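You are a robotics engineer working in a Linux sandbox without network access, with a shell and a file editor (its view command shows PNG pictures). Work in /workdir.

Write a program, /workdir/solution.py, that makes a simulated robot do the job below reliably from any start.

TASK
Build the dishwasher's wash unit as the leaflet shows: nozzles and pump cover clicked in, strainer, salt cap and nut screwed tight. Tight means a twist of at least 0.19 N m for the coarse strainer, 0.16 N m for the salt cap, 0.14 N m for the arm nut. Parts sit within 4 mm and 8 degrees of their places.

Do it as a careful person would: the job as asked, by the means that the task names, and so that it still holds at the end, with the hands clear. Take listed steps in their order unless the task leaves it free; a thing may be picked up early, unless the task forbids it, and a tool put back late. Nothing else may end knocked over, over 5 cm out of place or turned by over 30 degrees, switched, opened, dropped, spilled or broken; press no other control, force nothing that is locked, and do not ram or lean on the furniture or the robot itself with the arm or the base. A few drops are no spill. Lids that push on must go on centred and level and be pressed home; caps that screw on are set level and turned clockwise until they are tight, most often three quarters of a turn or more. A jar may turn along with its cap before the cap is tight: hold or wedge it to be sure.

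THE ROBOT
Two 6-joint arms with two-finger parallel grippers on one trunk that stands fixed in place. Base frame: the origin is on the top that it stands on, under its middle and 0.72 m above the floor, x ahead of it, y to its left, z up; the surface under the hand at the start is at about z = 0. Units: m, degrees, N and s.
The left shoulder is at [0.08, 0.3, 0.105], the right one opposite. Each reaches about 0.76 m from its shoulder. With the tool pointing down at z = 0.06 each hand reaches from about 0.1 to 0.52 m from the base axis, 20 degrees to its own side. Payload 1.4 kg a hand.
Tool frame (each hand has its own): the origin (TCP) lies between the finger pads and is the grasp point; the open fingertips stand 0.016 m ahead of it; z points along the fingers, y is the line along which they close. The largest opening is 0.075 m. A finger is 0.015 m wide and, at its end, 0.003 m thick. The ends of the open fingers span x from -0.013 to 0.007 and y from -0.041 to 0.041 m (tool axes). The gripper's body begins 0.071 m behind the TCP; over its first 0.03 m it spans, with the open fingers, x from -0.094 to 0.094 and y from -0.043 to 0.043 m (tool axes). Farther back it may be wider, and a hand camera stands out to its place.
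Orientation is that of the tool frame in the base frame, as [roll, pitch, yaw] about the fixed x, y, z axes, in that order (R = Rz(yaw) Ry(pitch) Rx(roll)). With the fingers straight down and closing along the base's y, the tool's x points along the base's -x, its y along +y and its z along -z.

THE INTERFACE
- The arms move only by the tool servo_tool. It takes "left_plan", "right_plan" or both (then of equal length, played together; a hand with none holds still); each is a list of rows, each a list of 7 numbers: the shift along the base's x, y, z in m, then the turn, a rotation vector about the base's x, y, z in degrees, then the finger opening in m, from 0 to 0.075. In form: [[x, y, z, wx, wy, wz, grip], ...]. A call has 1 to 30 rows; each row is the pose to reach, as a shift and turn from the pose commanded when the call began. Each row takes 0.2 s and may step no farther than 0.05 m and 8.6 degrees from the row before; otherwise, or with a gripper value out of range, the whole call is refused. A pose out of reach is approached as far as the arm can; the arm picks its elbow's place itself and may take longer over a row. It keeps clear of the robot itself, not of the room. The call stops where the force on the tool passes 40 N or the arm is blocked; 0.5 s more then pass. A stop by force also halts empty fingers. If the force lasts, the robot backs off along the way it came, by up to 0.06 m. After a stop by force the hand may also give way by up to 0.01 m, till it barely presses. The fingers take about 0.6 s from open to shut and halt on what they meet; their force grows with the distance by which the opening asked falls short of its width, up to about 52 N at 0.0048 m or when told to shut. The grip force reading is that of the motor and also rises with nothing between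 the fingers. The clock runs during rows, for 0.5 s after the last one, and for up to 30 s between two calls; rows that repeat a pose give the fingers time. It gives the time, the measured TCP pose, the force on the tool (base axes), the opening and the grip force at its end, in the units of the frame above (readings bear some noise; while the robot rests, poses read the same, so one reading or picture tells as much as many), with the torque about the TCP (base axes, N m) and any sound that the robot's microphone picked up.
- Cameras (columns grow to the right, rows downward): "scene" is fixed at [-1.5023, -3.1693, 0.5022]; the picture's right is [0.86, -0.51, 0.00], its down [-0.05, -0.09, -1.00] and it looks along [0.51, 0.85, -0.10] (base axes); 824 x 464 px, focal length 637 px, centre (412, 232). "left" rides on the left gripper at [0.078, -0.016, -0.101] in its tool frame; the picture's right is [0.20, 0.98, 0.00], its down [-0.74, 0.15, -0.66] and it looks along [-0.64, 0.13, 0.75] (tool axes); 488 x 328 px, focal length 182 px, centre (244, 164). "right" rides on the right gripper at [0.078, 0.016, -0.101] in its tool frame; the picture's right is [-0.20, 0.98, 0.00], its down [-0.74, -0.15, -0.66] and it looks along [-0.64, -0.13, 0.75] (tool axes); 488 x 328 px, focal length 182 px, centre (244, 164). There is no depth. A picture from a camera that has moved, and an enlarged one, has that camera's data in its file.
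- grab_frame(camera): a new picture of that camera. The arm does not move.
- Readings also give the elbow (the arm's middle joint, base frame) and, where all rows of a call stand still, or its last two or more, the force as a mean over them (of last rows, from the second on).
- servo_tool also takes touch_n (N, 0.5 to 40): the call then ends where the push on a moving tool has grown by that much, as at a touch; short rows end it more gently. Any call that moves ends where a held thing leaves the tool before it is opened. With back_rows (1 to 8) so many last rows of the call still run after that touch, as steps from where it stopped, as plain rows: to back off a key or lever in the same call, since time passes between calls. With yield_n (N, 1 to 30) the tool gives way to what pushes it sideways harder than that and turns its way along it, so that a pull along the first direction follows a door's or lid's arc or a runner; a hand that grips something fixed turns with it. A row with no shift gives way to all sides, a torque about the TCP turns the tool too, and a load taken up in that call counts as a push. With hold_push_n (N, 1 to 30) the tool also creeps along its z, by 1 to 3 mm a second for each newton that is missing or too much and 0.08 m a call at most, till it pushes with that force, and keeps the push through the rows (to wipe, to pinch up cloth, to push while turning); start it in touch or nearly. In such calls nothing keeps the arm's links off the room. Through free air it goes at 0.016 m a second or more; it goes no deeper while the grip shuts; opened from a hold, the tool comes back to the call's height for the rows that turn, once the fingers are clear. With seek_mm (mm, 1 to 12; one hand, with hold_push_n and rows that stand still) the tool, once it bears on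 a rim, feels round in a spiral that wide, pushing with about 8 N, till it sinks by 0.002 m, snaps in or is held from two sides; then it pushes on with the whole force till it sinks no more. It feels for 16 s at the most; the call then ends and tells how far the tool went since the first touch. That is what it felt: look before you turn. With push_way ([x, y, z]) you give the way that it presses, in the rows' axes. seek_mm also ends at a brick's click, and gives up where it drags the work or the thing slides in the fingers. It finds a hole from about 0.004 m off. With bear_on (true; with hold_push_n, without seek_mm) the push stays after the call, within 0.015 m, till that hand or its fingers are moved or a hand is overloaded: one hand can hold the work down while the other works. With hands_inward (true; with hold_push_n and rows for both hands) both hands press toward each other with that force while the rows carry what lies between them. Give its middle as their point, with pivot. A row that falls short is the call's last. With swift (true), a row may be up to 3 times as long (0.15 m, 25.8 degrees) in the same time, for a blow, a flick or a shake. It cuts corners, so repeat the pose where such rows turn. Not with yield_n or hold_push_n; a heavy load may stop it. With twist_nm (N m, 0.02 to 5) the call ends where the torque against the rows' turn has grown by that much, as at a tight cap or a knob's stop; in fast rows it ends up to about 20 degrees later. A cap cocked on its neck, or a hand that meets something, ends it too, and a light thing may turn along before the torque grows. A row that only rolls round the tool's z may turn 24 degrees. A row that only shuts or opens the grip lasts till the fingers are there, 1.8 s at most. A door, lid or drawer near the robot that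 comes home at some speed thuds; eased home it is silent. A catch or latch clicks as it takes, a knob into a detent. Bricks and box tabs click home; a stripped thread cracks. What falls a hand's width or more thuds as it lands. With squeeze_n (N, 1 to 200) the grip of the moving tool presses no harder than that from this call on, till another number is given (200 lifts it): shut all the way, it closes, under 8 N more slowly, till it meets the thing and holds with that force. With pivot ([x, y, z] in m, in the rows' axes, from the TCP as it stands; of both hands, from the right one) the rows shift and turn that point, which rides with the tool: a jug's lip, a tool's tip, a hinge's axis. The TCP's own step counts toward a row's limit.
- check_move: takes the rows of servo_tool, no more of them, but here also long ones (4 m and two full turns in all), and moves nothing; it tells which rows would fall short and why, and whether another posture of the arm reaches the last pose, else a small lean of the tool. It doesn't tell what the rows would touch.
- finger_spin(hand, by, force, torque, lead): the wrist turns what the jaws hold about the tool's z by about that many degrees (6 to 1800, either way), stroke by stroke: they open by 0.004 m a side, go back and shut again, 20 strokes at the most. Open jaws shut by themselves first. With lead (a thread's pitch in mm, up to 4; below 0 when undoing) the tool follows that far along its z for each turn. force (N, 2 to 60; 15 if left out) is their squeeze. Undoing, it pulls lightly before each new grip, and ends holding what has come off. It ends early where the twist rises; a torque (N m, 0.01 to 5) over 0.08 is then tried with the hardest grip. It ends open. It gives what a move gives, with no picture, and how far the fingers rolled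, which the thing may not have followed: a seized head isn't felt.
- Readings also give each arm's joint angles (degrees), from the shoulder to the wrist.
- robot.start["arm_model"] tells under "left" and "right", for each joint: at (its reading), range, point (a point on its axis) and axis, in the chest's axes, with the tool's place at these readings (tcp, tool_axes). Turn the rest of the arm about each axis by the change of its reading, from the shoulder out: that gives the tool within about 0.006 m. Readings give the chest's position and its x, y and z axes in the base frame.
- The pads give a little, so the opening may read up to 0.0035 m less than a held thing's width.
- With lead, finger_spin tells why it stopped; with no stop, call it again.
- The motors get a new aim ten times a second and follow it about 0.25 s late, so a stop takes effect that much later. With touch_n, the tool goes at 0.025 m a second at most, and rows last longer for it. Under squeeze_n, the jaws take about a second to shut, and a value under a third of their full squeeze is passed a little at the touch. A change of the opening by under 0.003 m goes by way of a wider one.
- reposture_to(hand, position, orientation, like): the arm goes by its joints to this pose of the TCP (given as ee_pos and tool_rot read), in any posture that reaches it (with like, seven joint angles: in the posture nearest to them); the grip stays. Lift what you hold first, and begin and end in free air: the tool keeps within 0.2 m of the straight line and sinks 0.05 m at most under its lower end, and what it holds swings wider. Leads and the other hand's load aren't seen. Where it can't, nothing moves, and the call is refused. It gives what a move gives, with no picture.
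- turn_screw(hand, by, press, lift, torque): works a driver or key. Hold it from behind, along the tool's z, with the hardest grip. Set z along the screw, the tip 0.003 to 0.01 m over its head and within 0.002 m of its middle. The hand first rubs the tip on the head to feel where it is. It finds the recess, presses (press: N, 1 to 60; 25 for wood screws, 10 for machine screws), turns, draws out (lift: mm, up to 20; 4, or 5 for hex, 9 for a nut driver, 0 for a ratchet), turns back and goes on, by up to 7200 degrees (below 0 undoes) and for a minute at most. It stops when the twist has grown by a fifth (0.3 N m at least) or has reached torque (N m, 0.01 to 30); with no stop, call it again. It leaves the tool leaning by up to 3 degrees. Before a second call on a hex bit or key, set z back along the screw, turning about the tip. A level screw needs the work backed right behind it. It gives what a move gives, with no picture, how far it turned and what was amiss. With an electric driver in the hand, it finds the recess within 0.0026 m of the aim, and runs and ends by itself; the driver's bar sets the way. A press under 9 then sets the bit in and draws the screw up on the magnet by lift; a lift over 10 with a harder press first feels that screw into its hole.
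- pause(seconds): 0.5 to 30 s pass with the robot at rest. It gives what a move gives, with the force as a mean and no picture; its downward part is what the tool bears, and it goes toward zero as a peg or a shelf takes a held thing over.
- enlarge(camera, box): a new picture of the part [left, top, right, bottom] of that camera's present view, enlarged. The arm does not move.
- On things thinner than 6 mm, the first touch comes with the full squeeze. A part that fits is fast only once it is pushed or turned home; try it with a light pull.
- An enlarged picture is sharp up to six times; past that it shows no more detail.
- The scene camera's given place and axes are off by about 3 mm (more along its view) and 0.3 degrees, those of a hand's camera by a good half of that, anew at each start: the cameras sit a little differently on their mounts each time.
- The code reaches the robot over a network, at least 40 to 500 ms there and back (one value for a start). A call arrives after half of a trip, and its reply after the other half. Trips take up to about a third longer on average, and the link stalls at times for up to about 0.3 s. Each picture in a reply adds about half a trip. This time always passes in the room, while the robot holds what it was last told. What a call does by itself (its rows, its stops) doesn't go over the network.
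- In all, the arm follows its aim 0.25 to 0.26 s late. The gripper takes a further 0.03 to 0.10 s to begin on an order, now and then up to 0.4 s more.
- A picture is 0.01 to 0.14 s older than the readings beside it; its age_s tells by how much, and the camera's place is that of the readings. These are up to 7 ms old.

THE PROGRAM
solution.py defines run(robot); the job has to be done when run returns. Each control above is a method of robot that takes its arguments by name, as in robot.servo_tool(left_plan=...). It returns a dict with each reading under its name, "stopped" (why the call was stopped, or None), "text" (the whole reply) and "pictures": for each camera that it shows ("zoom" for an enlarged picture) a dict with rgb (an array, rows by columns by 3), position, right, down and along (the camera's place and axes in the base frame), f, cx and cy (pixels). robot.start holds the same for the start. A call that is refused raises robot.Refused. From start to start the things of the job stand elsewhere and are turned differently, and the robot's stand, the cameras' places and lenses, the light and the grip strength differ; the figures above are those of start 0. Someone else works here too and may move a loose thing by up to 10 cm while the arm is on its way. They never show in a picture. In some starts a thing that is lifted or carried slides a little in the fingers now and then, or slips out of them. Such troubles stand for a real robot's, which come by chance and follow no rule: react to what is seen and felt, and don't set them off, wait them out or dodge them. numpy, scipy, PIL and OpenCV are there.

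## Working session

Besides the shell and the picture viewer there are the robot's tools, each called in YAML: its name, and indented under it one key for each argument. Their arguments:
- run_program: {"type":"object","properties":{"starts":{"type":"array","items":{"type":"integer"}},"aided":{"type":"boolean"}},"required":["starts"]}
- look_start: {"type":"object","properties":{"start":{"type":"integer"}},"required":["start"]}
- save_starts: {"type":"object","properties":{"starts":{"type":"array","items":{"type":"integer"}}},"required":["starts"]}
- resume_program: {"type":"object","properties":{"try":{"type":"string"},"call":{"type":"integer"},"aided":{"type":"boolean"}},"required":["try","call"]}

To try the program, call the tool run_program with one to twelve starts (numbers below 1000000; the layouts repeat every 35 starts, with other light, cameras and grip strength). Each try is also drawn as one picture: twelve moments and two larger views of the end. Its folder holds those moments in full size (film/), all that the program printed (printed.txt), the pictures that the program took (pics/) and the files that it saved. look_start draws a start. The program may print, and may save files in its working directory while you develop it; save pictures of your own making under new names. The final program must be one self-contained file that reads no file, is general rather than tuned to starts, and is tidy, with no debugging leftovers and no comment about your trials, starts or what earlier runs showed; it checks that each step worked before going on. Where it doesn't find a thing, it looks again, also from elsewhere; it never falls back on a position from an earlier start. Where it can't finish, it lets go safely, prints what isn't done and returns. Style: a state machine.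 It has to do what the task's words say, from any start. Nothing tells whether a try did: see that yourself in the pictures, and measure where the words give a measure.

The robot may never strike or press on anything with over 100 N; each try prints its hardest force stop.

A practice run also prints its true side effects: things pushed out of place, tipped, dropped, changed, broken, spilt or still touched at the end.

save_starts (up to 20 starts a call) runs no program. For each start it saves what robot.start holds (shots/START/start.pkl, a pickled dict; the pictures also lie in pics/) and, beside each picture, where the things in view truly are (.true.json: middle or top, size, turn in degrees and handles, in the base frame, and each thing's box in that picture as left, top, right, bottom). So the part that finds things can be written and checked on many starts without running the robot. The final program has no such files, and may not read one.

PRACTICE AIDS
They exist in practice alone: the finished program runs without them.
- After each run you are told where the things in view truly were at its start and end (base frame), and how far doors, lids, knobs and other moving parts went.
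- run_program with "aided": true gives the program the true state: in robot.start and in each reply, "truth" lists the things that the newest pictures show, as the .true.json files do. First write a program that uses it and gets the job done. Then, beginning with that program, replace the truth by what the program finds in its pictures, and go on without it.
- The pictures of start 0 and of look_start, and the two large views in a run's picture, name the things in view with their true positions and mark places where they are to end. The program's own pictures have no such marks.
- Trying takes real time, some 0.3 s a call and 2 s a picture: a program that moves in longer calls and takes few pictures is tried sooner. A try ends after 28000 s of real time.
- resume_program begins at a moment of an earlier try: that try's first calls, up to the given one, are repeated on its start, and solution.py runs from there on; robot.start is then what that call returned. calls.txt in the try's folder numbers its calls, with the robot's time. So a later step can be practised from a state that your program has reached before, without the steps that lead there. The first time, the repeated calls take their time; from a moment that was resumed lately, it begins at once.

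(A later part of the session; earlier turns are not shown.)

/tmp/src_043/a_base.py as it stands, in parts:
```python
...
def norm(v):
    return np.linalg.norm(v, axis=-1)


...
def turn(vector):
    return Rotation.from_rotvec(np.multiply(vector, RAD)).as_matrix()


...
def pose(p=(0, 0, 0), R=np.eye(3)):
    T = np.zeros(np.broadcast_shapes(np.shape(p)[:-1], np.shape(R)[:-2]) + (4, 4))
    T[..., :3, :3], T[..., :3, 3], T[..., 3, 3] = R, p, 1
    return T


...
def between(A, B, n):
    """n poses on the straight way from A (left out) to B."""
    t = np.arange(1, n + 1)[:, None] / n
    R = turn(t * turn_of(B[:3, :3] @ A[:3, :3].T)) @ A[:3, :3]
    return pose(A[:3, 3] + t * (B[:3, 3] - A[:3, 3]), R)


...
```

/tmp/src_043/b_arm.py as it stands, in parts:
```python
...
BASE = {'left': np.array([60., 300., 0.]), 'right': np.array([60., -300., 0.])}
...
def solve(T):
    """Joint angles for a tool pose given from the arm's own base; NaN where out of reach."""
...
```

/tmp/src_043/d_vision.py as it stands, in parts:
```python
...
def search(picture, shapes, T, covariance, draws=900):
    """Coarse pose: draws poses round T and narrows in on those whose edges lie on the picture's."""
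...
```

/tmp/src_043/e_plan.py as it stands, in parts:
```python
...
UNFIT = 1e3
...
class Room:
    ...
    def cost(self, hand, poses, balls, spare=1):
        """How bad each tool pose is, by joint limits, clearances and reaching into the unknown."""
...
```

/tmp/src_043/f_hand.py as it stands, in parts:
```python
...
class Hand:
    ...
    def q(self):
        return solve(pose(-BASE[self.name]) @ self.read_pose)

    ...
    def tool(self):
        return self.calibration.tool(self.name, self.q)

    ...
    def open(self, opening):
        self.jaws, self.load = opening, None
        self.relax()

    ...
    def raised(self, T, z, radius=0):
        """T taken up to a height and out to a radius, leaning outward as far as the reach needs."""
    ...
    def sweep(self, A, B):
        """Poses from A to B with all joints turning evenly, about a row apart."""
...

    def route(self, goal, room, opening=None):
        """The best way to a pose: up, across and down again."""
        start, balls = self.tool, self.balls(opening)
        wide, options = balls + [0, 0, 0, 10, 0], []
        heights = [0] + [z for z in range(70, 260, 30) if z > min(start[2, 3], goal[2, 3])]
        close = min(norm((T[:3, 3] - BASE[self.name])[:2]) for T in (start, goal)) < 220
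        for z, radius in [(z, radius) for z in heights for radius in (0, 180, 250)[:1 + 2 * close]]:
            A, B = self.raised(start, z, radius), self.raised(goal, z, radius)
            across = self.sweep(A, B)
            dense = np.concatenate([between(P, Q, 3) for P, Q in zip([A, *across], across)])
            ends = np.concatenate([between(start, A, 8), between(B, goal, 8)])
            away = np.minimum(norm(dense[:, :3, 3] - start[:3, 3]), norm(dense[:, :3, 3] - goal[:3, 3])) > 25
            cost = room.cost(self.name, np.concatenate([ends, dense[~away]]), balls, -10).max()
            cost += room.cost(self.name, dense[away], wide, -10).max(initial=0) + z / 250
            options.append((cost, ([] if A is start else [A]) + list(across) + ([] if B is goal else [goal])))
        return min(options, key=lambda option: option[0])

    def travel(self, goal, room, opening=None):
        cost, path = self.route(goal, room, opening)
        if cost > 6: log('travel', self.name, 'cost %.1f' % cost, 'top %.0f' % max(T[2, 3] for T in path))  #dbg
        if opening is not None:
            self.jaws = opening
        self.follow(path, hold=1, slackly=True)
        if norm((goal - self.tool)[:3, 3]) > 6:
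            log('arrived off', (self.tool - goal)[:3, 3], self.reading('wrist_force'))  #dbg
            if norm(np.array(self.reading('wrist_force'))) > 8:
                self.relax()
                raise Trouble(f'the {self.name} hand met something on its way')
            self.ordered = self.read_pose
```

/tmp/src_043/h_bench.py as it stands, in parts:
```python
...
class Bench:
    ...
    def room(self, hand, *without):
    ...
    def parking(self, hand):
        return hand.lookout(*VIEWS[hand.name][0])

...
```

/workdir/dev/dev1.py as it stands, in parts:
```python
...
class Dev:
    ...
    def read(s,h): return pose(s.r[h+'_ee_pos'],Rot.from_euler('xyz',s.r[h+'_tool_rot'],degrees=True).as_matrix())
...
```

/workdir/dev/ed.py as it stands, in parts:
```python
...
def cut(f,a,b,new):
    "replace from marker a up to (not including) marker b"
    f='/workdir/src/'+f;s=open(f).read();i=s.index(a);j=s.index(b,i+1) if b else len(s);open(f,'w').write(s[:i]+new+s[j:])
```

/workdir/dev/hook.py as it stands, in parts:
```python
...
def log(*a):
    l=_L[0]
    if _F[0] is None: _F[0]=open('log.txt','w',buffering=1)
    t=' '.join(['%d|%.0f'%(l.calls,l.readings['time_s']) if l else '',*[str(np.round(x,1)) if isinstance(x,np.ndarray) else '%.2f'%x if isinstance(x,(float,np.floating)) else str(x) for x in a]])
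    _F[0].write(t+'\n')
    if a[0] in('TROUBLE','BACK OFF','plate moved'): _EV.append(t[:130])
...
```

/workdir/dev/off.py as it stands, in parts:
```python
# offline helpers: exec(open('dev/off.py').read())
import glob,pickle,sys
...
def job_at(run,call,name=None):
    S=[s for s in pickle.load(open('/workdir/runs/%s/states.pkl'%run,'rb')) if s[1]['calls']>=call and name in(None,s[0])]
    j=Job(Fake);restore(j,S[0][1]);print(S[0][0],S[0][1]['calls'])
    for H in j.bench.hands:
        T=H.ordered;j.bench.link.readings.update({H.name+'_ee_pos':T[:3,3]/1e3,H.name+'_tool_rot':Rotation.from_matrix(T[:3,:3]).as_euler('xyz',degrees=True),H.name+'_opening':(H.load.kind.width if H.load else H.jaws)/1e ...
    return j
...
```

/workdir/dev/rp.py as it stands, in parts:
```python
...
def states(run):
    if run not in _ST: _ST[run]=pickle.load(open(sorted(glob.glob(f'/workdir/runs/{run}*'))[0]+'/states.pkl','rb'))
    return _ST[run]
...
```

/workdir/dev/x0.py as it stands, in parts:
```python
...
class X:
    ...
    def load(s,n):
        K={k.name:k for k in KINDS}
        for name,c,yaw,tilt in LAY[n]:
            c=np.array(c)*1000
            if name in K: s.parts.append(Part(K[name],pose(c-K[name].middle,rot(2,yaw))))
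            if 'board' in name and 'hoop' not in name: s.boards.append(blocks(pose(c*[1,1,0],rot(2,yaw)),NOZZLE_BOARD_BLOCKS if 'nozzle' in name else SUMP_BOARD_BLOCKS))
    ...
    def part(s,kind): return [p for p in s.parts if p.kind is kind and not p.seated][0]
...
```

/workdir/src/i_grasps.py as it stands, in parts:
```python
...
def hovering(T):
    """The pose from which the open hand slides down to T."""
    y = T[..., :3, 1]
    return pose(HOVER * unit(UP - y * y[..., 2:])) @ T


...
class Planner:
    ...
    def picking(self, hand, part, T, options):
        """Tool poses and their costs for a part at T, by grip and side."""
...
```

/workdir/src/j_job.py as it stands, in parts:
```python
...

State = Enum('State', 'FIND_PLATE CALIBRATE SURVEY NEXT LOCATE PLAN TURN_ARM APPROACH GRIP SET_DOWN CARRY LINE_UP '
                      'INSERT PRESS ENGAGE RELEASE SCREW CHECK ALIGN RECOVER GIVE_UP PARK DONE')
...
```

View /workdir/pics/a.png

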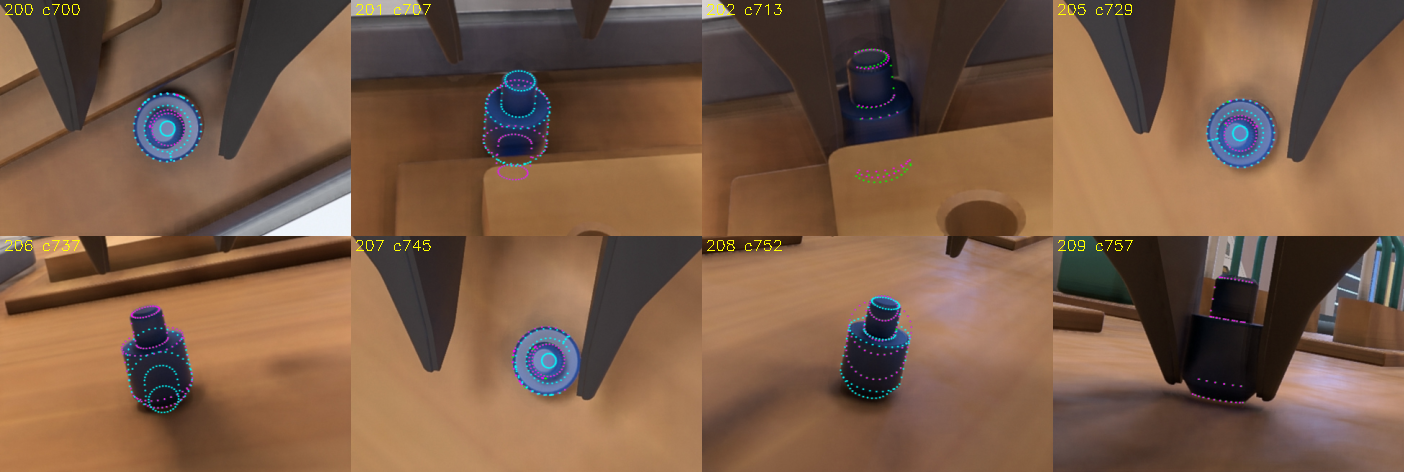

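```bash
cd /workdir && export OMP_NUM_THREADS=1 && W=200 dev/lg 043_start67 874 885 'sight|==|held|travel'; W=120 dev/lg 043_start67 915 930 'sight|==|held|travel'| tail -14 | head -11; W=120 dev/lg 043_start66 836 866 'sight|==|held|travel|seat|settle'; python - <<'E'
import re,glob,collections
C=collections.Counter()
for d in sorted(glob.glob('runs/04[23]_start*')):
    n=0;F=0
    for l in open(d+'/log.txt'):
        m=re.search(r' plan (\w+ \w+)',l)
        if m: part=m[1]
        if '== PRESS' in l: n=0
        m=re.search(r' press .* F (\S+)',l)
        if m: n+=1;F=float(m[1])
        m=re.search(r' (eased|unclicked) \[',l)
        if m: C[part.split()[0],m[1][0],n//3*3]+=1
print(sorted(C.items()))
E
```

```text
875|1212 carry cost 15.4 heading 90.00 0.00
879|1222 seat 0.84 [ 1.  -1.5 -1.1] yaw 166.1
882|1225   settle [ 0.1 -0.1 -0.9] strain 1.2
882|1225 near [ 0.1 -0.2] 107.89 F 0.20
883|1226 lower 100.30 [0.3 0.2] 102.40 F 0.30 
884|1228 press [1.5 0.4] 100.11 F 2.10
885|1229 press [1.8 0.3] 99.78 F 2.00
915|1269 press [0.3 0.2] 90.84 F 0.80
916|1270 press [ 0.8 -0.1] 88.76 F 3.70
917|1271 press [ 2.4 -0.9] 87.38 F 5.00
918|1272 press [ 3.2 -1.2] 86.70 F 4.80
919|1274  # servo_tool  heard: snap
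919|1274 press [ 4.1 -1.2] 84.73 F 8.00
920|1275 eased [-0.5 -0.6] 99.67 F -0.70 tips 18.1 probe 0
924|1278 seat 0.95 [ 1.6 -1.9 -2.4] yaw 166.8
925|1278 check drive nozzle 0.80 [ 0.  -0.9 -0.2] tilt 0.3 
925|1278 turning right 0.46 166.85 179.85 3
928|1285 arm 0.90 167.03
836|1148 shut 13.50 35.00
837|1148 grip off 0.88 -1.97 1.75
840|1150 carry cost 0.5 heading 285.00 75.00
846|1156 near [ 0.  -0.6] 109.09 F 0.60
847|1158 lower 100.30 [ 0.1 -0.2] 100.65 F 1.20 
848|1159 press [ 0.7 -0.5] 97.10 F 5.70
849|1160 press [2.  0.3] 95.20 F 10.90
850|1162 press [ 2.8 -0.2] 93.90 F 14.50
851|1163 unclicked [ 1.1 -0.2] 96.15 F -0.10 tips 13.0 probe 0
852|1164 BACK OFF drive nozzle 1 111.24 -6.60
858|1168 check drive nozzle 0.85 [0.2 0.3 1.9] tilt 0.9 
858|1168 TROUBLE check failed drive nozzle 0.85 [0.2 0.3 1.9] 0.85
858|1168 plan drive nozzle right cost 0.9 lean 10 hole -162 rest None at [ 224.1 -272.7  109.9]
861|1171 recheck 0.77 [-0.1  0.9  0.1] tilt 0 
865|1176 close [-0.1 -0.1 -0.2] F 0.10
866|1177 shut 13.40 35.20
[(('drive', 'e', 3), 20), (('drive', 'e', 6), 12), (('drive', 'e', 9), 4), (('drive', 'u', 3), 12), (('drive', 'u', 6), 8), (('drive', 'u', 9), 8), (('drive', 'u', 12), 3), (('pump', 'e', 0), 21), (('pump', 'e', 3), 1), (('spray', 'e', 0), 2), (('spray', 'e', 3), 87), (('spray', 'e', 6), 27), (('spray', 'e', 9), 2), (('spray', 'u', 3), 9), (('spray', 'u', 6), 14), (('spray', 'u', 9), 6), (('spray', 'u', 12), 3)]
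```

```bash
cd /workdir && python - <<'E'
import re,glob,collections,numpy as np
E=collections.defaultdict(list);U=[]
for d in sorted(glob.glob('runs/043_start*')):
    P=[];low=0
    for l in open(d+'/log.txt'):
        m=re.search(r' plan (\w+ \w+) \w+ cost \S+ lean (\S+) hole (\S+)',l)
        if m: part=m[1].split()[0];le=m[2];hole=m[3]
        m=re.search(r' lower 100.30 \[.*\] (\S+) F (\S+) (w?)',l)
        if m: low=m[1]+m[3]
        if '== PRESS' in l: P=[]
        m=re.search(r' press \[(.*)\] (\S+) F (\S+)',l)
        if m: P.append((float(m[2]),float(m[3]),np.linalg.norm(np.array(m[1].split(),float))))
        m=re.search(r'(\d+)\|\d+ (eased|unclicked) \[.*\] (\S+) F \S+ tips (\S+) probe (\d)',l)
        if m and P:
            if m[2]=='eased': E[part].append(P[-1][:2]+(P[-2][1] if len(P)>1 else 0,))
            else: U.append('%s/%s %s h%s l%s low %s n%d foot %.0f>%.0f F%.0f side %.1f rel %s tips %s p%s'%(d[-2:],m[1],part[:2],hole,le,low,len(P),P[0][0],P[-1][0],P[-1][1],P[-1][2],m[3],m[4],m[5]))
for k,v in E.items(): print(k,len(v),np.percentile(np.array(v),[5,25,50,75,95],axis=0).T.round(1).tolist())
print('\n'.join(U))
E
```

```text
pump 11 [[21.5, 21.7, 22.0, 22.1, 22.6], [0.9, 2.2, 4.4, 6.8, 7.6], [0.0, 0.0, 1.9, 2.7, 3.0]]
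spray 60 [[88.6, 90.2, 92.6, 94.0, 95.3], [7.4, 8.8, 9.4, 10.4, 11.4], [6.5, 7.5, 8.0, 8.8, 9.6]]
drive 20 [[86.4, 87.0, 87.4, 88.6, 88.8], [7.0, 8.6, 10.0, 10.6, 11.5], [5.8, 7.6, 8.1, 9.1, 9.9]]
44/709 dr h-162 l10 low 101.00 n7 foot 98>90 F17 side 3.7 rel 99.13 tips 13.0 p0
44/752 dr h162 l35 low 98.91 n3 foot 90>76 F1 side 0.5 rel 97.79 tips 13.2 p0
55/641 sp h-124 l30 low 102.40 n7 foot 100>93 F15 side 9.0 rel 101.81 tips 14.6 p0
55/768 dr h-162 l15 low 101.24 n4 foot 98>92 F17 side 5.4 rel 100.17 tips 13.1 p0
55/817 dr h162 l30 low 102.59 n11 foot 99>89 F14 side 6.2 rel 100.20 tips 14.5 p0
58/614 sp h-48 l10 low 103.72 n3 foot 103>102 F15 side 2.7 rel 103.70 tips 12.1 p0
58/851 dr h162 l20 low 101.63 n9 foot 100>91 F15 side 8.1 rel 100.18 tips 13.1 p0
58/896 dr h-162 l25 low 102.24 n6 foot 99>90 F18 side 10.9 rel 100.03 tips 12.2 p0
60/657 sp h86 l20 low 103.32 n9 foot 102>98 F16 side 6.8 rel 104.59 tips 15.4 p0
60/731 sp h124 l-45 low 102.87 n13 foot 102>93 F15 side 4.1 rel 104.63 tips 18.0 p0
60/812 dr h162 l25 low 100.97 n9 foot 100>91 F15 side 9.0 rel 100.92 tips 14.5 p0
60/824 dr h162 l25 low 99.92 n4 foot 94>77 F0 side 0.4 rel 96.00 tips 14.5 p1
60/846 dr h162 l25 low 101.94 n9 foot 99>91 F16 side 7.8 rel 101.34 tips 14.5 p2
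60/867 dr h162 l25 low 101.82 n8 foot 99>91 F16 side 6.5 rel 101.38 tips 14.3 p3
61/727 dr h162 l15 low 101.69 n8 foot 93>77 F13 side 4.7 rel 98.77 tips 12.4 p0
61/794 dr h-162 l-20 low 101.42 n8 foot 100>93 F14 side 5.6 rel 102.45 tips 14.7 p0
66/546 sp h-86 l10 low 102.49 n3 foot 101>99 F17 side 3.0 rel 102.20 tips 13.7 p0
66/620 sp h-48 l10 low 103.28w n3 foot 103>101 F17 side 2.4 rel 103.26 tips 14.5 p0
66/745 sp h124 l-45 low 102.98 n10 foot 101>94 F15 side 4.2 rel 103.30 tips 17.4 p0
66/769 sp h124 l-45 low 103.36 n10 foot 102>95 F16 side 4.5 rel 103.35 tips 17.6 p1
66/851 dr h-162 l10 low 100.65 n3 foot 97>94 F14 side 2.8 rel 96.15 tips 13.0 p0
67/840 dr h-162 l-10 low 100.70 n5 foot 98>92 F15 side 5.8 rel 100.62 tips 13.4 p0
67/898 dr h162 l-50 low 102.40 n14 foot 100>84 F13 side 2.4 rel 100.24 tips 16.5 p0
68/632 sp h124 l30 low 101.97 n10 foot 100>93 F16 side 8.9 rel 101.24 tips 14.2 p0
68/652 sp h124 l30 low 101.49 n9 foot 100>94 F15 side 7.9 rel 103.24 tips 14.1 p1
68/801 dr h-162 l10 low 101.48 n5 foot 99>93 F17 side 4.8 rel 99.03 tips 14.7 p0
68/849 dr h162 l-20 low 101.15 n10 foot 99>90 F15 side 4.6 rel 99.40 tips 14.9 p0
68/872 dr h162 l-20 low 102.14 n10 foot 100>91 F15 side 4.8 rel 100.98 tips 14.8 p1
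68/895 dr h162 l-20 low 102.21 n10 foot 94>76 F11 side 3.2 rel 97.56 tips 14.7 p2
72/603 sp h-124 l5 low 100.74 n4 foot 99>96 F16 side 1.2 rel 100.07 tips 12.4 p0
72/644 sp h-86 l10 low 102.83 n4 foot 102>99 F15 side 2.3 rel 102.82 tips 14.2 p0
72/845 dr h162 l25 low 100.55 n10 foot 99>90 F15 side 7.9 rel 101.40 tips 14.7 p0
74/518 sp h124 l10 low 101.44 n6 foot 100>95 F17 side 2.8 rel 101.34 tips 14.7 p0
74/702 sp h-124 l40 low 102.67 n14 foot 102>92 F12 side 5.6 rel 103.83 tips 15.0 p0
74/815 dr h162 l10 low 101.52 n5 foot 99>93 F15 side 1.5 rel 103.13 tips 14.0 p0
```

```bash
cd /workdir && export OMP_NUM_THREADS=1 && cat > /tmp/e3.py <<'E'
exec(open('/workdir/dev/ed.py').read())
cut('f_hand.py',"    def route(self","    def travel(self",'''    def route(self, goal, room, opening=None):
        """The best way to a pose and by how much it is worse than its ends: up, across and down again.

        Where no such way is good, its corners are shifted about at random for a better one.
        """
        start, balls = self.tool, self.balls(opening)
        ends = room.cost(self.name, np.array([start, goal]), balls, -10).max()

        def rated(A, B):
            try:
                path = ([] if A is start else [A]) + list(self.sweep(A, B)) + ([] if B is goal else [goal])
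            except Trouble:
                return UNFIT, A, B, [goal]
            counts = [max(3, int(norm((P - Q)[:3, 3]) / 14)) for P, Q in zip([start, *path], path)]
            dense = np.concatenate([between(P, Q, n) for P, Q, n in zip([start, *path], path, counts)])
            away = np.minimum(norm(dense[:, :3, 3] - start[:3, 3]), norm(dense[:, :3, 3] - goal[:3, 3])) // 25
            costs = [room.cost(self.name, dense[away.clip(0, 2) == k], balls + [0, 0, 0, 5 * k, 0], -10)
                     for k in range(3)]
            return np.concatenate(costs).max() - ends + len(dense) / 60, A, B, path

        heights = [0] + [z for z in range(70, 260, 30) if z > min(start[2, 3], goal[2, 3])]
        close = min(norm((T[:3, 3] - BASE[self.name])[:2]) for T in (start, goal)) < 220
        best = min((rated(self.raised(start, z, radius), self.raised(goal, z, radius))
                    for z in heights for radius in (0, 180, 250)[:1 + 2 * close]), key=lambda option: option[0])
        rng = np.random.default_rng(0)
        for trial in range(150 * (len(room.obstacles) > 12)):
            if best[0] < 4 + trial / 25:
                break
            corners, k = list(best[1:3]), trial % 2
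            base = (start, goal)[k] if rng.random() < .3 else corners[k]
            shift = rng.normal(size=6) * [40, 40, 40, 14, 14, 14] * rng.uniform(.3, 1.5)
            corners[k] = pose(base[:3, 3] + shift[:3], turn(shift[3:]) @ base[:3, :3])
            best = min(best, rated(*corners), key=lambda option: option[0])
        return best[0], best[3]

''')
E
cp src/f_hand.py /tmp/f_hand_old.py; python /tmp/e3.py; cat > /tmp/t18.py <<'E'
exec(open('dev/off.py').read());import time
s=open('/tmp/f_hand_old.py').read();import textwrap
exec(textwrap.dedent(s[s.index('    def route(self'):s.index('    def travel(self')]).replace('def route','def old_route'));Hand.old_route=old_route
def show(h,goal,room,op=None):
    t=time.time();c0,p0=h.old_route(goal,room,op);t0=time.time()-t;t=time.time();c,p=h.route(goal,room,op)
    print('  old %.1f n%d %.2fs new %.1f n%d %.2fs'%(c0,len(p0),t0,c,len(p),time.time()-t),'top %.0f'%max(T[2,3] for T in p),h.tool[:3,3].round(),p[0][:3,3].round(),p[-2][:3,3].round(),goal[:3,3].round())
j=job_at('043_start67',191,'SCREW');b=j.bench;h=b.hands[0];print(h.q.round());show(h,b.parking(h),b.room(h),75)
j=job_at('043_start55',690,'APPROACH');b=j.bench;h=j.hand;part=j.task.part
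poses,costs=j.planner.picking(h,part,part.pose,j.task.grips);k=np.unravel_index((costs+j.task.onward[:,None]).argmin(),costs.shape);show(h,hovering(poses[k]),b.room(h),26)
for run in('043_start72','043_start44','043_start68'):
    S=pickle.load(open('runs/'+run+'/states.pkl','rb'))
    i=[i for i,(n,s) in enumerate(S) if n=='CARRY' and len(s['built'])==8][0]
    j=job_at(run,S[i][1]['calls'],'CARRY');b=j.bench;h=j.hand;goal=S[i+1][1]['hands'][b.hands.index(h)]['ordered'];goal=b.calibration.tool(h.name,solve(pose(-BASE[h.name])@goal));show(h,goal,b.room(h))
E
python /tmp/t18.py
```

```text
SCREW 191
[-74.  44.  62.  65.  22. 115.]
  old 162.2 n28 0.38s new 0.5 n25 0.41s top 250 [ 298. -161.   77.] [ 292. -131.   82.] [300. 351. 250.] [300. 351. 245.]
APPROACH 690
  old 19.5 n16 0.42s new 1.8 n18 0.68s top 190 [ 304. -177.  159.] [ 304. -177.  190.] [ 286. -352.  163.] [ 308. -317.   60.]
CARRY 418
  old 1.0 n12 0.35s new 0.7 n12 0.44s top 167 [496. -32.  58.] [496. -32. 160.] [231.   4. 160.] [231.   4. 147.]
CARRY 362
  old 2.0 n15 0.37s new 1.3 n15 0.47s top 250 [488. -39.  57.] [488. -39. 250.] [295.  50. 250.] [295.  50. 144.]
CARRY 366
  old 1.7 n6 0.28s new 0.5 n6 0.31s top 149 [ 511. -133.   56.] [ 511. -133.  100.] [ 380. -142.  149.] [ 346. -149.  149.]
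```

```bash
cd /workdir; wc -l src/*.py; cat src/h_bench.py
```

```text
   103 src/a_base.py
   145 src/b_arm.py
   254 src/c_shapes.py
   170 src/d_vision.py
   119 src/e_plan.py
   266 src/f_hand.py
   240 src/g_find.py
   397 src/h_bench.py
   255 src/i_grasps.py
   519 src/j_job.py
  2468 total
# ---------------------------------------------------------------- the workbench

LOW, HIGH = (170, 175), (245, 245)  # radius and height of the hand for a view; the first view is its parking place
VIEWS = {'left': [(-12, *HIGH), (-12, *LOW), (30, *LOW), (80, *LOW), (70, 200, 245), (25, *HIGH)],
         'right': [(-30, *HIGH), (-65, *LOW), (-15, *LOW), (30, *LOW), (80, *LOW), (15, *HIGH)]}
PLATE_VIEWS = [(360, 50, 0), (300, 70, 0), (310, 65, 35), (310, 65, -35)]
BOARDS = [(SUMP_BOARD, SUMP_BOARD_BLOCKS, (SLEEVE, IMPELLER, CHECK_VALVE, SALT_CAP, STRAINER, COVER, PILLAR)),
          (NOZZLE_BOARD, NOZZLE_BOARD_BLOCKS, (RING, WASHER, NUT, SPRAY, DRIVE))]
ROBOT_FEET = [(0, 0, 0, 0, 56, 0, 85)] + [(x, y, *row) for x, y, _ in BASE.values()
                                          for row in ((38, 102, 0, 0, 10), (0, 0, 40, 0, 120))]
UNSEEN_TABLE = [(400, 0, 300, 800, 0, 0, 125)]
SURE, LIKELY = .55, .33


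class Bench:
    """The two hands, what stands on the table and what is built, and the looking that tells it."""

    def __init__(self, robot):
        self.link, self.calibration = Link(robot), Calibration()
        self.hands = [Hand(name, self.link, self.calibration) for name in HANDS]
        self.loose, self.built, self.arm_yaw = [], [], 0.
        self.boards, self.backdrop, self.patch = np.zeros((0, 8)), np.zeros((0, 8)), None

    def seat(self, kind, hole=0):
        spun = pose(R=rot(2, self.arm_yaw if kind is WASH_ARM or kind in HOLES else 0))
        return self.calibration.plate() @ spun @ pose([*(kind.seat or (hole, 0)), kind.home])

    def fitted(self):
        return [Part(kind, self.seat(kind, hole)) for kind, hole in self.built]

    def free_holes(self, kind):
        return [hole for hole in HOLES.get(kind, [0]) if (kind, hole) not in self.built]

    def hole_under(self, kind, T):
        """The free hole over whose seat a part at T stands, or None."""
        offsets = {hole: (T - self.seat(kind, hole))[:3, 3] for hole in self.free_holes(kind)}
        return next((hole for hole, off in offsets.items() if norm(off[:2]) < 12 and off[2] > -15), None)

    def free_hands(self):
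        return [hand for hand in self.hands if not hand.load]

    def missing(self, kind):
        known = [built for built, _ in self.built] + [part.kind for part in self.loose]
        return LEAFLET.count(kind) - known.count(kind)

    def floor(self, point):
        """The height of what a part at this point would lie on."""
        flats = np.vstack([self.boards, blocks(self.calibration.plate(), PLATE_BLOCKS[:1])])
        return flats[sideways(point, flats) < 0, 7].max(initial=0)

    def obstacles(self, without=()):
        """All that stands on the table, but for the parts or the built kinds named."""
        parts = [part for part in self.loose if part not in without]
        parts += [part for part in self.fitted() if part.kind not in without]
        return np.vstack([blocks(np.eye(4), ROBOT_BLOCKS), blocks(self.calibration.plate(), PLATE_BLOCKS),
                          self.boards, self.backdrop, *[part.blocks() for part in parts]])

    def room(self, hand, *without):
        if self.patch is None:
            return Room(self.calibration, blocks(np.eye(4), ROBOT_BLOCKS + UNSEEN_TABLE), box(2e3, 2e3))
        other, = [other for other in self.hands if other is not hand]
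        parked = self.parking(other)
        body = [blocks(pose(place(parked, point)), [(0, 0, 0, 0, radius, -rise, rise)])
                for point, radius, rise in (((0, 0, -10), 45, 28), ((0, 0, -120), 100, 70))]
        obstacles = np.vstack([self.obstacles((hand.load, *without)), *body])
        return Room(self.calibration, obstacles, self.patch, hand.setbacks)

    def widen_patch(self):
        rows = np.vstack([blocks(np.eye(4), ROBOT_BLOCKS), blocks(self.calibration.plate(), PLATE_BLOCKS), self.boards,
                          *[part.blocks() for part in self.loose]])
        corners = [row[:2] + box(*(row[3:5] + row[5])) @ rot(2, -row[2])[:2, :2] for row in rows]
        self.patch = np.vstack(corners + ([] if self.patch is None else [self.patch]))

    def parking(self, hand):
        return hand.lookout(*VIEWS[hand.name][0])

    def park(self, hand):
        if norm((self.parking(hand) - hand.tool)[:3, 3]) > 25:
            hand.travel(self.parking(hand), self.room(hand), None if hand.load else FULL_OPENING)

    def make_way(self, hand):
        for other in self.hands:
            if other is not hand:
                self.park(other)

    def best_allowed(self, hand, poses, above, costs, opening):
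        """The index of the cheapest tool pose that the robot would let a hand come down to from above."""
        self.make_way(hand)
        limit, room = min(costs.min() + 25, UNFIT), self.room(hand)
        leaving = room.cost(hand.name, hand.tool, hand.balls(), -10)
        for _ in range(25):
            k = np.unravel_index(costs.argmin(), costs.shape)
            if costs[k] >= limit:
                break
            passable = hand.route(above[k], room)[0] < 60 + 2 * (leaving + costs[k])
            if not passable: log('impassable', hand.route(above[k], room)[0], leaving, costs[k])  #dbg
            if passable and hand.allowed([above[k], poses[k], pose(-3 * UP) @ poses[k]], opening):
                return k
            hand.setbacks.append(poses[k])
            costs = costs + shunning(poses, poses[k])
            costs[k] = UNFIT
        raise OutOfReach(f'the {hand.name} hand cannot get there')

    def go(self, hand, goal, opening=None):
        """Takes a hand to a pose, with the other one parked."""
        self.make_way(hand)
        moved = twist_of(inv(hand.tool) @ goal)
        if norm(moved[:3]) > 3 or norm(moved[3:]) > 1 or opening not in (None, hand.jaws):
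            hand.travel(goal, self.room(hand), opening)

    def view_from(self, hand, goal):
        self.go(hand, goal, None if hand.load else FULL_OPENING)
        picture = hand.snap()
        picture.aim = goal
        if hand.load:
            picture.cover(pieces(hand.load.kind.shapes, picture.tool @ hand.held))
        return picture

    def cover_known(self, picture):
        """Masks the known things; once work has begun, a part may lie on the plate's deck."""
        plate = self.calibration.plate()
        deck = [] if self.patch is None else [place(plate, PLATE[1].corners[1::2])]
        solids = [solid for part in self.fitted() + self.loose for solid in part.pieces()]
        picture.cover(pieces(PLATE[:2], plate), but=deck)
        picture.cover(solids + pieces(PLATE[2:], plate) + prisms(blocks(np.eye(4), ROBOT_FEET)))

    def cover_nearer(self, picture, part):
        """Masks the known things that may stand before a part."""
        eye, middle = picture.pose[:3, 3], part.middle
        solids = [solid for other in self.fitted() + self.loose if other is not part for solid in other.pieces()]
        picture.cover([solid for solid in solids + pieces(PLATE, self.calibration.plate())
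                       if solid[:, 2].min() > middle[2] + part.kind.size
                       or solid[:, 2].max() > middle[2] and norm(solid.mean(0) - eye) < norm(middle - eye)])

    # -- the plate

    def cover_fitted(self, picture, plate):
        moved = plate @ inv(self.calibration.plate())
        picture.cover([place(moved, solid) for part in self.fitted() for solid in part.pieces()])
        return picture

    def spot_plate(self, picture):
        """The plate's pose in a picture, however far off it may be, and the trust in it."""
        T, found = find_plate(picture)
        if not self.built:
            return T, found
        believed = self.calibration.plate()
        guesses = believed, T @ pose(R=rot(2, 180 * (T[:3, 0] @ believed[:3, 0] < 0)))
        return max((fit([self.cover_fitted(copy(picture), guess)], PLATE, guess, spread((5, 5, 5, 1.5, 1.5, 1.5)))
                    for guess in guesses), key=lambda entry: entry[1])

    def find_plate(self):
        """Looks for the plate as if its place were unknown."""
        for view in (30, *LOW), (25, *HIGH), (80, *LOW), (55, 200, 245):
            for hand in self.free_hands():
                picture = self.view_from(hand, hand.lookout(*view))
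                T, found = self.spot_plate(picture)
                log('plate', hand.name, view, found, T[:3, 3], bearing(T[:, 0]))  #dbg
                if found > .62:
                    self.calibration.put_plate(T, (40, 40, 10))
                    self.calibration.saw_plate(hand.name, picture.q, inv(picture.pose) @ T)
                    return
        raise Trouble('the sump plate is not to be found')

    def sight_plate(self, picture):
        """Refines the calibration by a whole picture of the plate; whether the plate was there."""
        self.cover_fitted(picture, self.calibration.plate())
        covariance = self.calibration.spread(picture.hand, picture.q) + spread((1, 1, 1, .2, .2, .2))
        T, _ = fit([picture], PLATE, self.calibration.plate(), covariance)
        T, found = fit([picture], PLATE, T, spread((3, 3, 3, 1, 1, 1)))
        log('sight', picture.hand, found, twist_of(inv(self.calibration.plate()) @ T))  #dbg
        if found > .6:
            self.calibration.saw_plate(picture.hand, picture.q, inv(picture.pose) @ T)
        return found > .6

    def calibrate(self, hand):
        """Views the plate from several sides; the pictures that showed it."""
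        middle, shown = self.calibration.plate()[:3, 3] + UP * DECK, []
        for view in PLATE_VIEWS:
            goal = hand.watching(middle, *view)
            if goal is not None:
                picture = self.view_from(hand, goal)
                if not shown:
                    T, found = self.spot_plate(picture)
                    if found > .62:
                        self.calibration.saw_plate(hand.name, picture.q, inv(picture.pose) @ T)
                        shown.append(picture)
                elif self.sight_plate(picture):
                    shown.append(picture)
        return shown

    # -- loose parts

    def inspect(self, hand, point, kinds, depth):
        """Enlarges a spot; the part of these kinds that it most likely shows."""
        zoom = hand.snap(point, 1.3 * max(kind.size for kind in kinds) + 25)
        self.cover_known(zoom)
        floor = self.floor(point) if self.patch is not None else 6
        finds = [identify(zoom, kind, point, floor, depth) for kind in kinds]
        zoom.asked = [(part.kind.name, point, part.pose, part.trust) for part in finds]  #dbg
        return max(finds, key=lambda part: part.trust)

    def best_views(self, pictures, point):
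        """The pictures that show a point, the nearest and clearest first."""
        def remoteness(picture):
            Q = place(inv(picture.pose), point + np.array([(*corner, 0) for corner in box(20, 20)]))
            return norm(Q).mean() * (3 - 2 * picture.shows(Q).mean()) / unit(picture.pose[:3, 3] - point)[2] ** .3
        return sorted(pictures, key=remoteness)

    def vacant(self, part):
        """Whether a part could be there, with the leaflet and the other parts where they are."""
        return (sideways(part.middle, self.backdrop) > 0).all() and not any(map(part.overlaps, self.loose))

    def visits(self, pictures, kind, doubtful):
        """The likeliest places for the missing parts of a kind, each with a picture not yet used for it."""
        options = []
        for point, votes in candidates(pictures, kind):
            guess = Part(kind, pose(point - kind.middle))
            trusts = [part.trust for asked, part in doubtful if asked.kind is kind and asked.overlaps(guess)]
            if self.vacant(guess):
                picture = self.best_views(pictures, point)[len(trusts) % len(pictures)]
                options.append((votes * np.prod([min(1.5 * trust, .7) for trust in trusts]), picture, guess))
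        return [option[1:] for option in sorted(options, key=lambda option: -option[0])[:self.missing(kind)]]

    def gather(self, pictures, kinds, depth=4, rounds=6):
        """Inspects the likeliest places in the pictures till no part of the kinds is missing."""
        doubtful = []
        for _ in range(rounds):
            for picture in pictures if any(map(self.missing, kinds)) else ():
                self.cover_known(picture)
            visits = [visit for kind in filter(self.missing, kinds) for visit in self.visits(pictures, kind, doubtful)]
            for picture, guess in sorted(visits, key=lambda visit: -pictures.index(visit[0])):
                if self.missing(guess.kind) and self.vacant(guess):
                    hand = self.hands[HANDS.index(picture.hand)]
                    self.go(hand, picture.aim, FULL_OPENING)
                    hand.wood = picture.wood
                    alike = next((group for group in LOOKALIKES if guess.kind in group), [guess.kind])
                    part = self.inspect(hand, guess.middle, list(filter(self.missing, alike)), depth)
                    log('inspect', guess.kind.name, guess.middle, part.kind.name, part.trust, part.middle, angle(part.pose[:3, 2], UP))  #dbg
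                    if part.trust > SURE and self.vacant(part):
                        self.loose.append(part)
                    else:
                        doubtful.append((guess, part))
        for _, part in sorted(doubtful, key=lambda entry: -entry[1].trust):
            if part.trust > LIKELY and self.missing(part.kind) and self.vacant(part):
                self.loose.append(part)

    def ground(self, part):
        """Slides a part along its line of sight till it lies on what is under it."""
        axis = part.pose[:3, 2]
        downhill = unit(axis * axis[2] - UP) * part.kind.radius * (norm(axis[:2]) > .15)
        for _ in range(2):
            sight = part.middle - part.eye
            gap = part.middle[2] - part.kind.rise(axis) - self.floor(part.middle + downhill)
            part.pose = pose(-sight * gap / sight[2]) @ part.pose

    def look_round(self):
        return [self.view_from(hand, hand.lookout(*view))
                for hand in self.hands[::-1] for view in VIEWS[hand.name][::-1]]

    def survey(self, pictures):
        """Finds all the loose parts anew; the first time also the wash arm's rest, the leaflet and the boards."""
        self.loose = [hand.load for hand in self.hands if hand.load]
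        for picture in pictures:
            picture.relocate()
            self.cover_known(picture)
        if self.missing(WASH_ARM):
            T, found = find_wash_arm(pictures)
            log('arm', found, T[:3, 3], bearing(T[:, 0]))  #dbg
            if found > .6:
                self.loose.append(Part(WASH_ARM, T, found))
            if found > .6 and not len(self.backdrop):
                self.boards = np.vstack([self.boards, blocks(pose(T[:3, 3] * [1, 1, 0], T[:3, :3]), ARM_REST_BLOCKS)])
                self.backdrop = blocks(find_leaflet(pictures, T), LEAFLET_BLOCKS)
                log('leaflet', self.backdrop[0, :3] - [*T[:2, 3], 0])  #dbg
        self.gather(pictures, SMALL_KINDS, 10)
        for shapes, rows, kinds in BOARDS if self.patch is None else ():
            near = [part.middle for part in self.loose if part.kind in kinds]
            T, found = find_board(pictures, shapes, np.median(near, 0)) if near else (None, 0)
            log('board', found, T[:3, 3], bearing(T[:, 0]))  #dbg
            if found > .4:
                self.boards = np.vstack([self.boards, blocks(pose(T[:3, 3] * [1, 1, 0], T[:3, :3]), rows)])
        for part in self.loose:
            if part.kind is not WASH_ARM:
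                self.ground(part)
        self.widen_patch()

    def search_near(self, hand, point, kind):
        """Looks for a part of this kind round the place where it was last."""
        pictures, known, way = [], list(self.loose), (point - BASE[hand.name]) * [1, 1, 0]
        spot = BASE[hand.name] + unit(way) * np.clip(norm(way), 270, 560)
        for view in (300, 75, 0), (300, 70, 50), (300, 70, -50), (340, 55, 0):
            goal = hand.watching(spot, *view)
            if goal is not None and self.missing(kind):
                pictures.append(self.view_from(hand, goal))
                if kind is WASH_ARM:
                    self.cover_known(pictures[-1])
                    T, found = find_wash_arm(pictures)
                    self.loose += [Part(kind, T, found)] * int(found > .6)
                elif len(pictures) > 1:
                    self.gather(pictures, [kind], rounds=2)
        for part in self.loose:
            if part not in known and kind is not WASH_ARM:
                self.ground(part)
        self.widen_patch()

    # -- close looks

    def recheck(self, hand, part):
        """A loose part as it looks from the hand over it."""
        kind = part.kind
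        zoom = hand.snap(part.middle, 200 if kind is WASH_ARM else 1.3 * kind.size + 25)
        self.cover_nearer(zoom, part)
        if kind is WASH_ARM:
            level = pose(part.pose[:3, 3], rot(2, bearing(part.pose[:, 0])))
            return Part(kind, *fit([hand.snap(), zoom], kind.shapes, level, spread((5, 4, 2, .2, 1, 1.5))))
        seen = appraise(zoom, kind, part.pose, (3, 3, 2.5, 4, 4, .1))
        if seen.trust < SURE or kind in HOLES:
            anew = identify(zoom, kind, part.middle, self.floor(part.middle))
            seen = anew if anew.trust > seen.trust + .03 else seen
        if angle(seen.pose[:3, 2], UP) < 5:
            upright = about(seen.middle, swing(seen.pose[:3, 2], UP)) @ seen.pose
            seen = appraise(zoom, kind, upright, (2, 2, 1.5, .3, .3, .1), coarse=False)
        return seen

    def look_at_load(self, hand):
        """Measures how a part lies in the fingers, where it may have slid."""
        kind = hand.load.kind
        pictures = [hand.snap(place(hand.carried, kind.middle), 200 if kind is WASH_ARM else 1.3 * kind.size + 14)]
        pictures += [hand.snap()] if kind is WASH_ARM else []
        guess, pinch = pictures[0].tool @ hand.held, place(inv(hand.held), TIP + kind.depth * FINGER_WAY)
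        fits = [fit(pictures, kind.shapes, guess, spread(sigmas, pinch))
                for sigmas in ((1.2, .8, 1.2, 1.2, 1.5, .5), (4, 1, 4, 2, 9, .5))]
        T, found = fits[int(fits[1][1] > fits[0][1] + .05)]
        log('held', fits[0][1], fits[1][1], twist_of(pose(-pinch) @ inv(guess) @ T @ pose(pinch)))  #dbg
        hand.held = inv(pictures[0].tool) @ T
        return found

    def sight_arm(self, pictures):
        """The fitted wash arm's pose in whole or enlarged pictures, however it has spun, and the trust in it."""
        T, covariance = self.seat(WASH_ARM), spread((2, 2, 2, .6, .6, 3))
        fits = [fit(pictures, WASH_ARM.shapes, T, covariance)]
        if fits[0][1] < .55:
            fits += [fit(pictures, WASH_ARM.shapes, guess, covariance) for guess in spun(T, np.arange(-88, 89, 8))]
        T, found = max(fits, key=lambda entry: entry[1] * len(pictures[0].edges(WASH_ARM.shapes, entry[0])[0]) ** .15)
        if found > .45:
            self.arm_yaw += wrap(bearing(T[:, 0]) - bearing(self.seat(WASH_ARM)[:, 0]))
        return T, found

    def sight_seat(self, hand, part, hole):
        """The pose of a part's seat as it looks from the hand over it."""
        kind = part.kind
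        over = UP * (kind.mouth - kind.home)
        pictures = [hand.snap(), hand.snap(place(self.seat(kind, hole), over), 90)]
        hiding = [other for other in self.fitted() if kind.seat or other.kind is not WASH_ARM]
        hiding.append(Part(kind, hand.carried) if hand.load else part)
        for picture in pictures:
            picture.cover([solid for other in hiding for solid in other.pieces()])
        if kind.seat:
            covariance = self.calibration.spread(hand.name, pictures[0].q) + spread((2, 2, 1.5, .3, .3, .4))
            T, found = fit(pictures, PLATE, self.calibration.plate(), covariance)
            log('plate', found, twist_of(inv(self.calibration.plate()) @ T))  #dbg
            seen = inv(pictures[0].pose) @ T
            if found > .6:
                self.calibration.saw_plate(hand.name, pictures[0].q, seen, 2)
            for picture in pictures:
                picture.relocate()
            shapes, known, T = PLATE, self.calibration.plate(), pictures[0].pose @ seen
        else:
            T, _ = self.sight_arm(pictures)
            shapes, known = WASH_ARM.shapes, self.seat(WASH_ARM)
        seat = self.seat(kind, hole)
        mouth = place(inv(known) @ seat, over)
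        T, found = fit(pictures, shapes, T, spread((2, 2, 2, .4, .4, .5), mouth), False, (6, 4, 3, 2, 2))
        offset = place(T, mouth) - place(known, mouth)
        log('seat', found, offset, 'yaw %.1f' % self.arm_yaw)  #dbg
        if found < .4 or norm(offset) > 12:
            raise Astray(f'the seat of the {kind.name} is not where it was')
        return pose(offset) @ seat

    def sight_seated(self, hand, part, hole, rise=0.):
        """A part's seat, and the part as it is seen on it: at the rise expected, or else clearly somewhere higher."""
        kind, seat = part.kind, self.sight_seat(hand, part, hole)
        zoom = hand.snap(place(seat, kind.middle + rise * UP), 200 if kind is WASH_ARM else 1.3 * kind.size + 25)
        local = seat @ inv(self.seat(kind, hole))
        zoom.screens = [(shape, local @ self.calibration.plate()) for shape in PLATE[2:]]
        zoom.screens += [(shape, local @ other.pose) for other in self.fitted() for shape in other.kind.shapes[:1]]
        guess = pose(seat[:3, 3], rot(2, bearing(part.pose[:, 0])))
        T, found = fit([zoom], kind.shapes, pose(rise * UP) @ guess, spread((.7, .7, 2, 1.5, 1.5, 2), kind.middle))
        if found < .55:
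            covariance = spread((1, 1, 3, 5, 5, 2), kind.middle)
            higher = [fit([zoom], kind.shapes, pose(z * UP) @ guess, covariance)
                      for z in np.arange(5, min(kind.mouth - kind.home + 6, 45), 5)]
            T, found = max([(T, found)] + [(T, found - .12) for T, found in higher], key=lambda entry: entry[1])
        return seat, Part(kind, T, found, zoom.pose[:3, 3])
```

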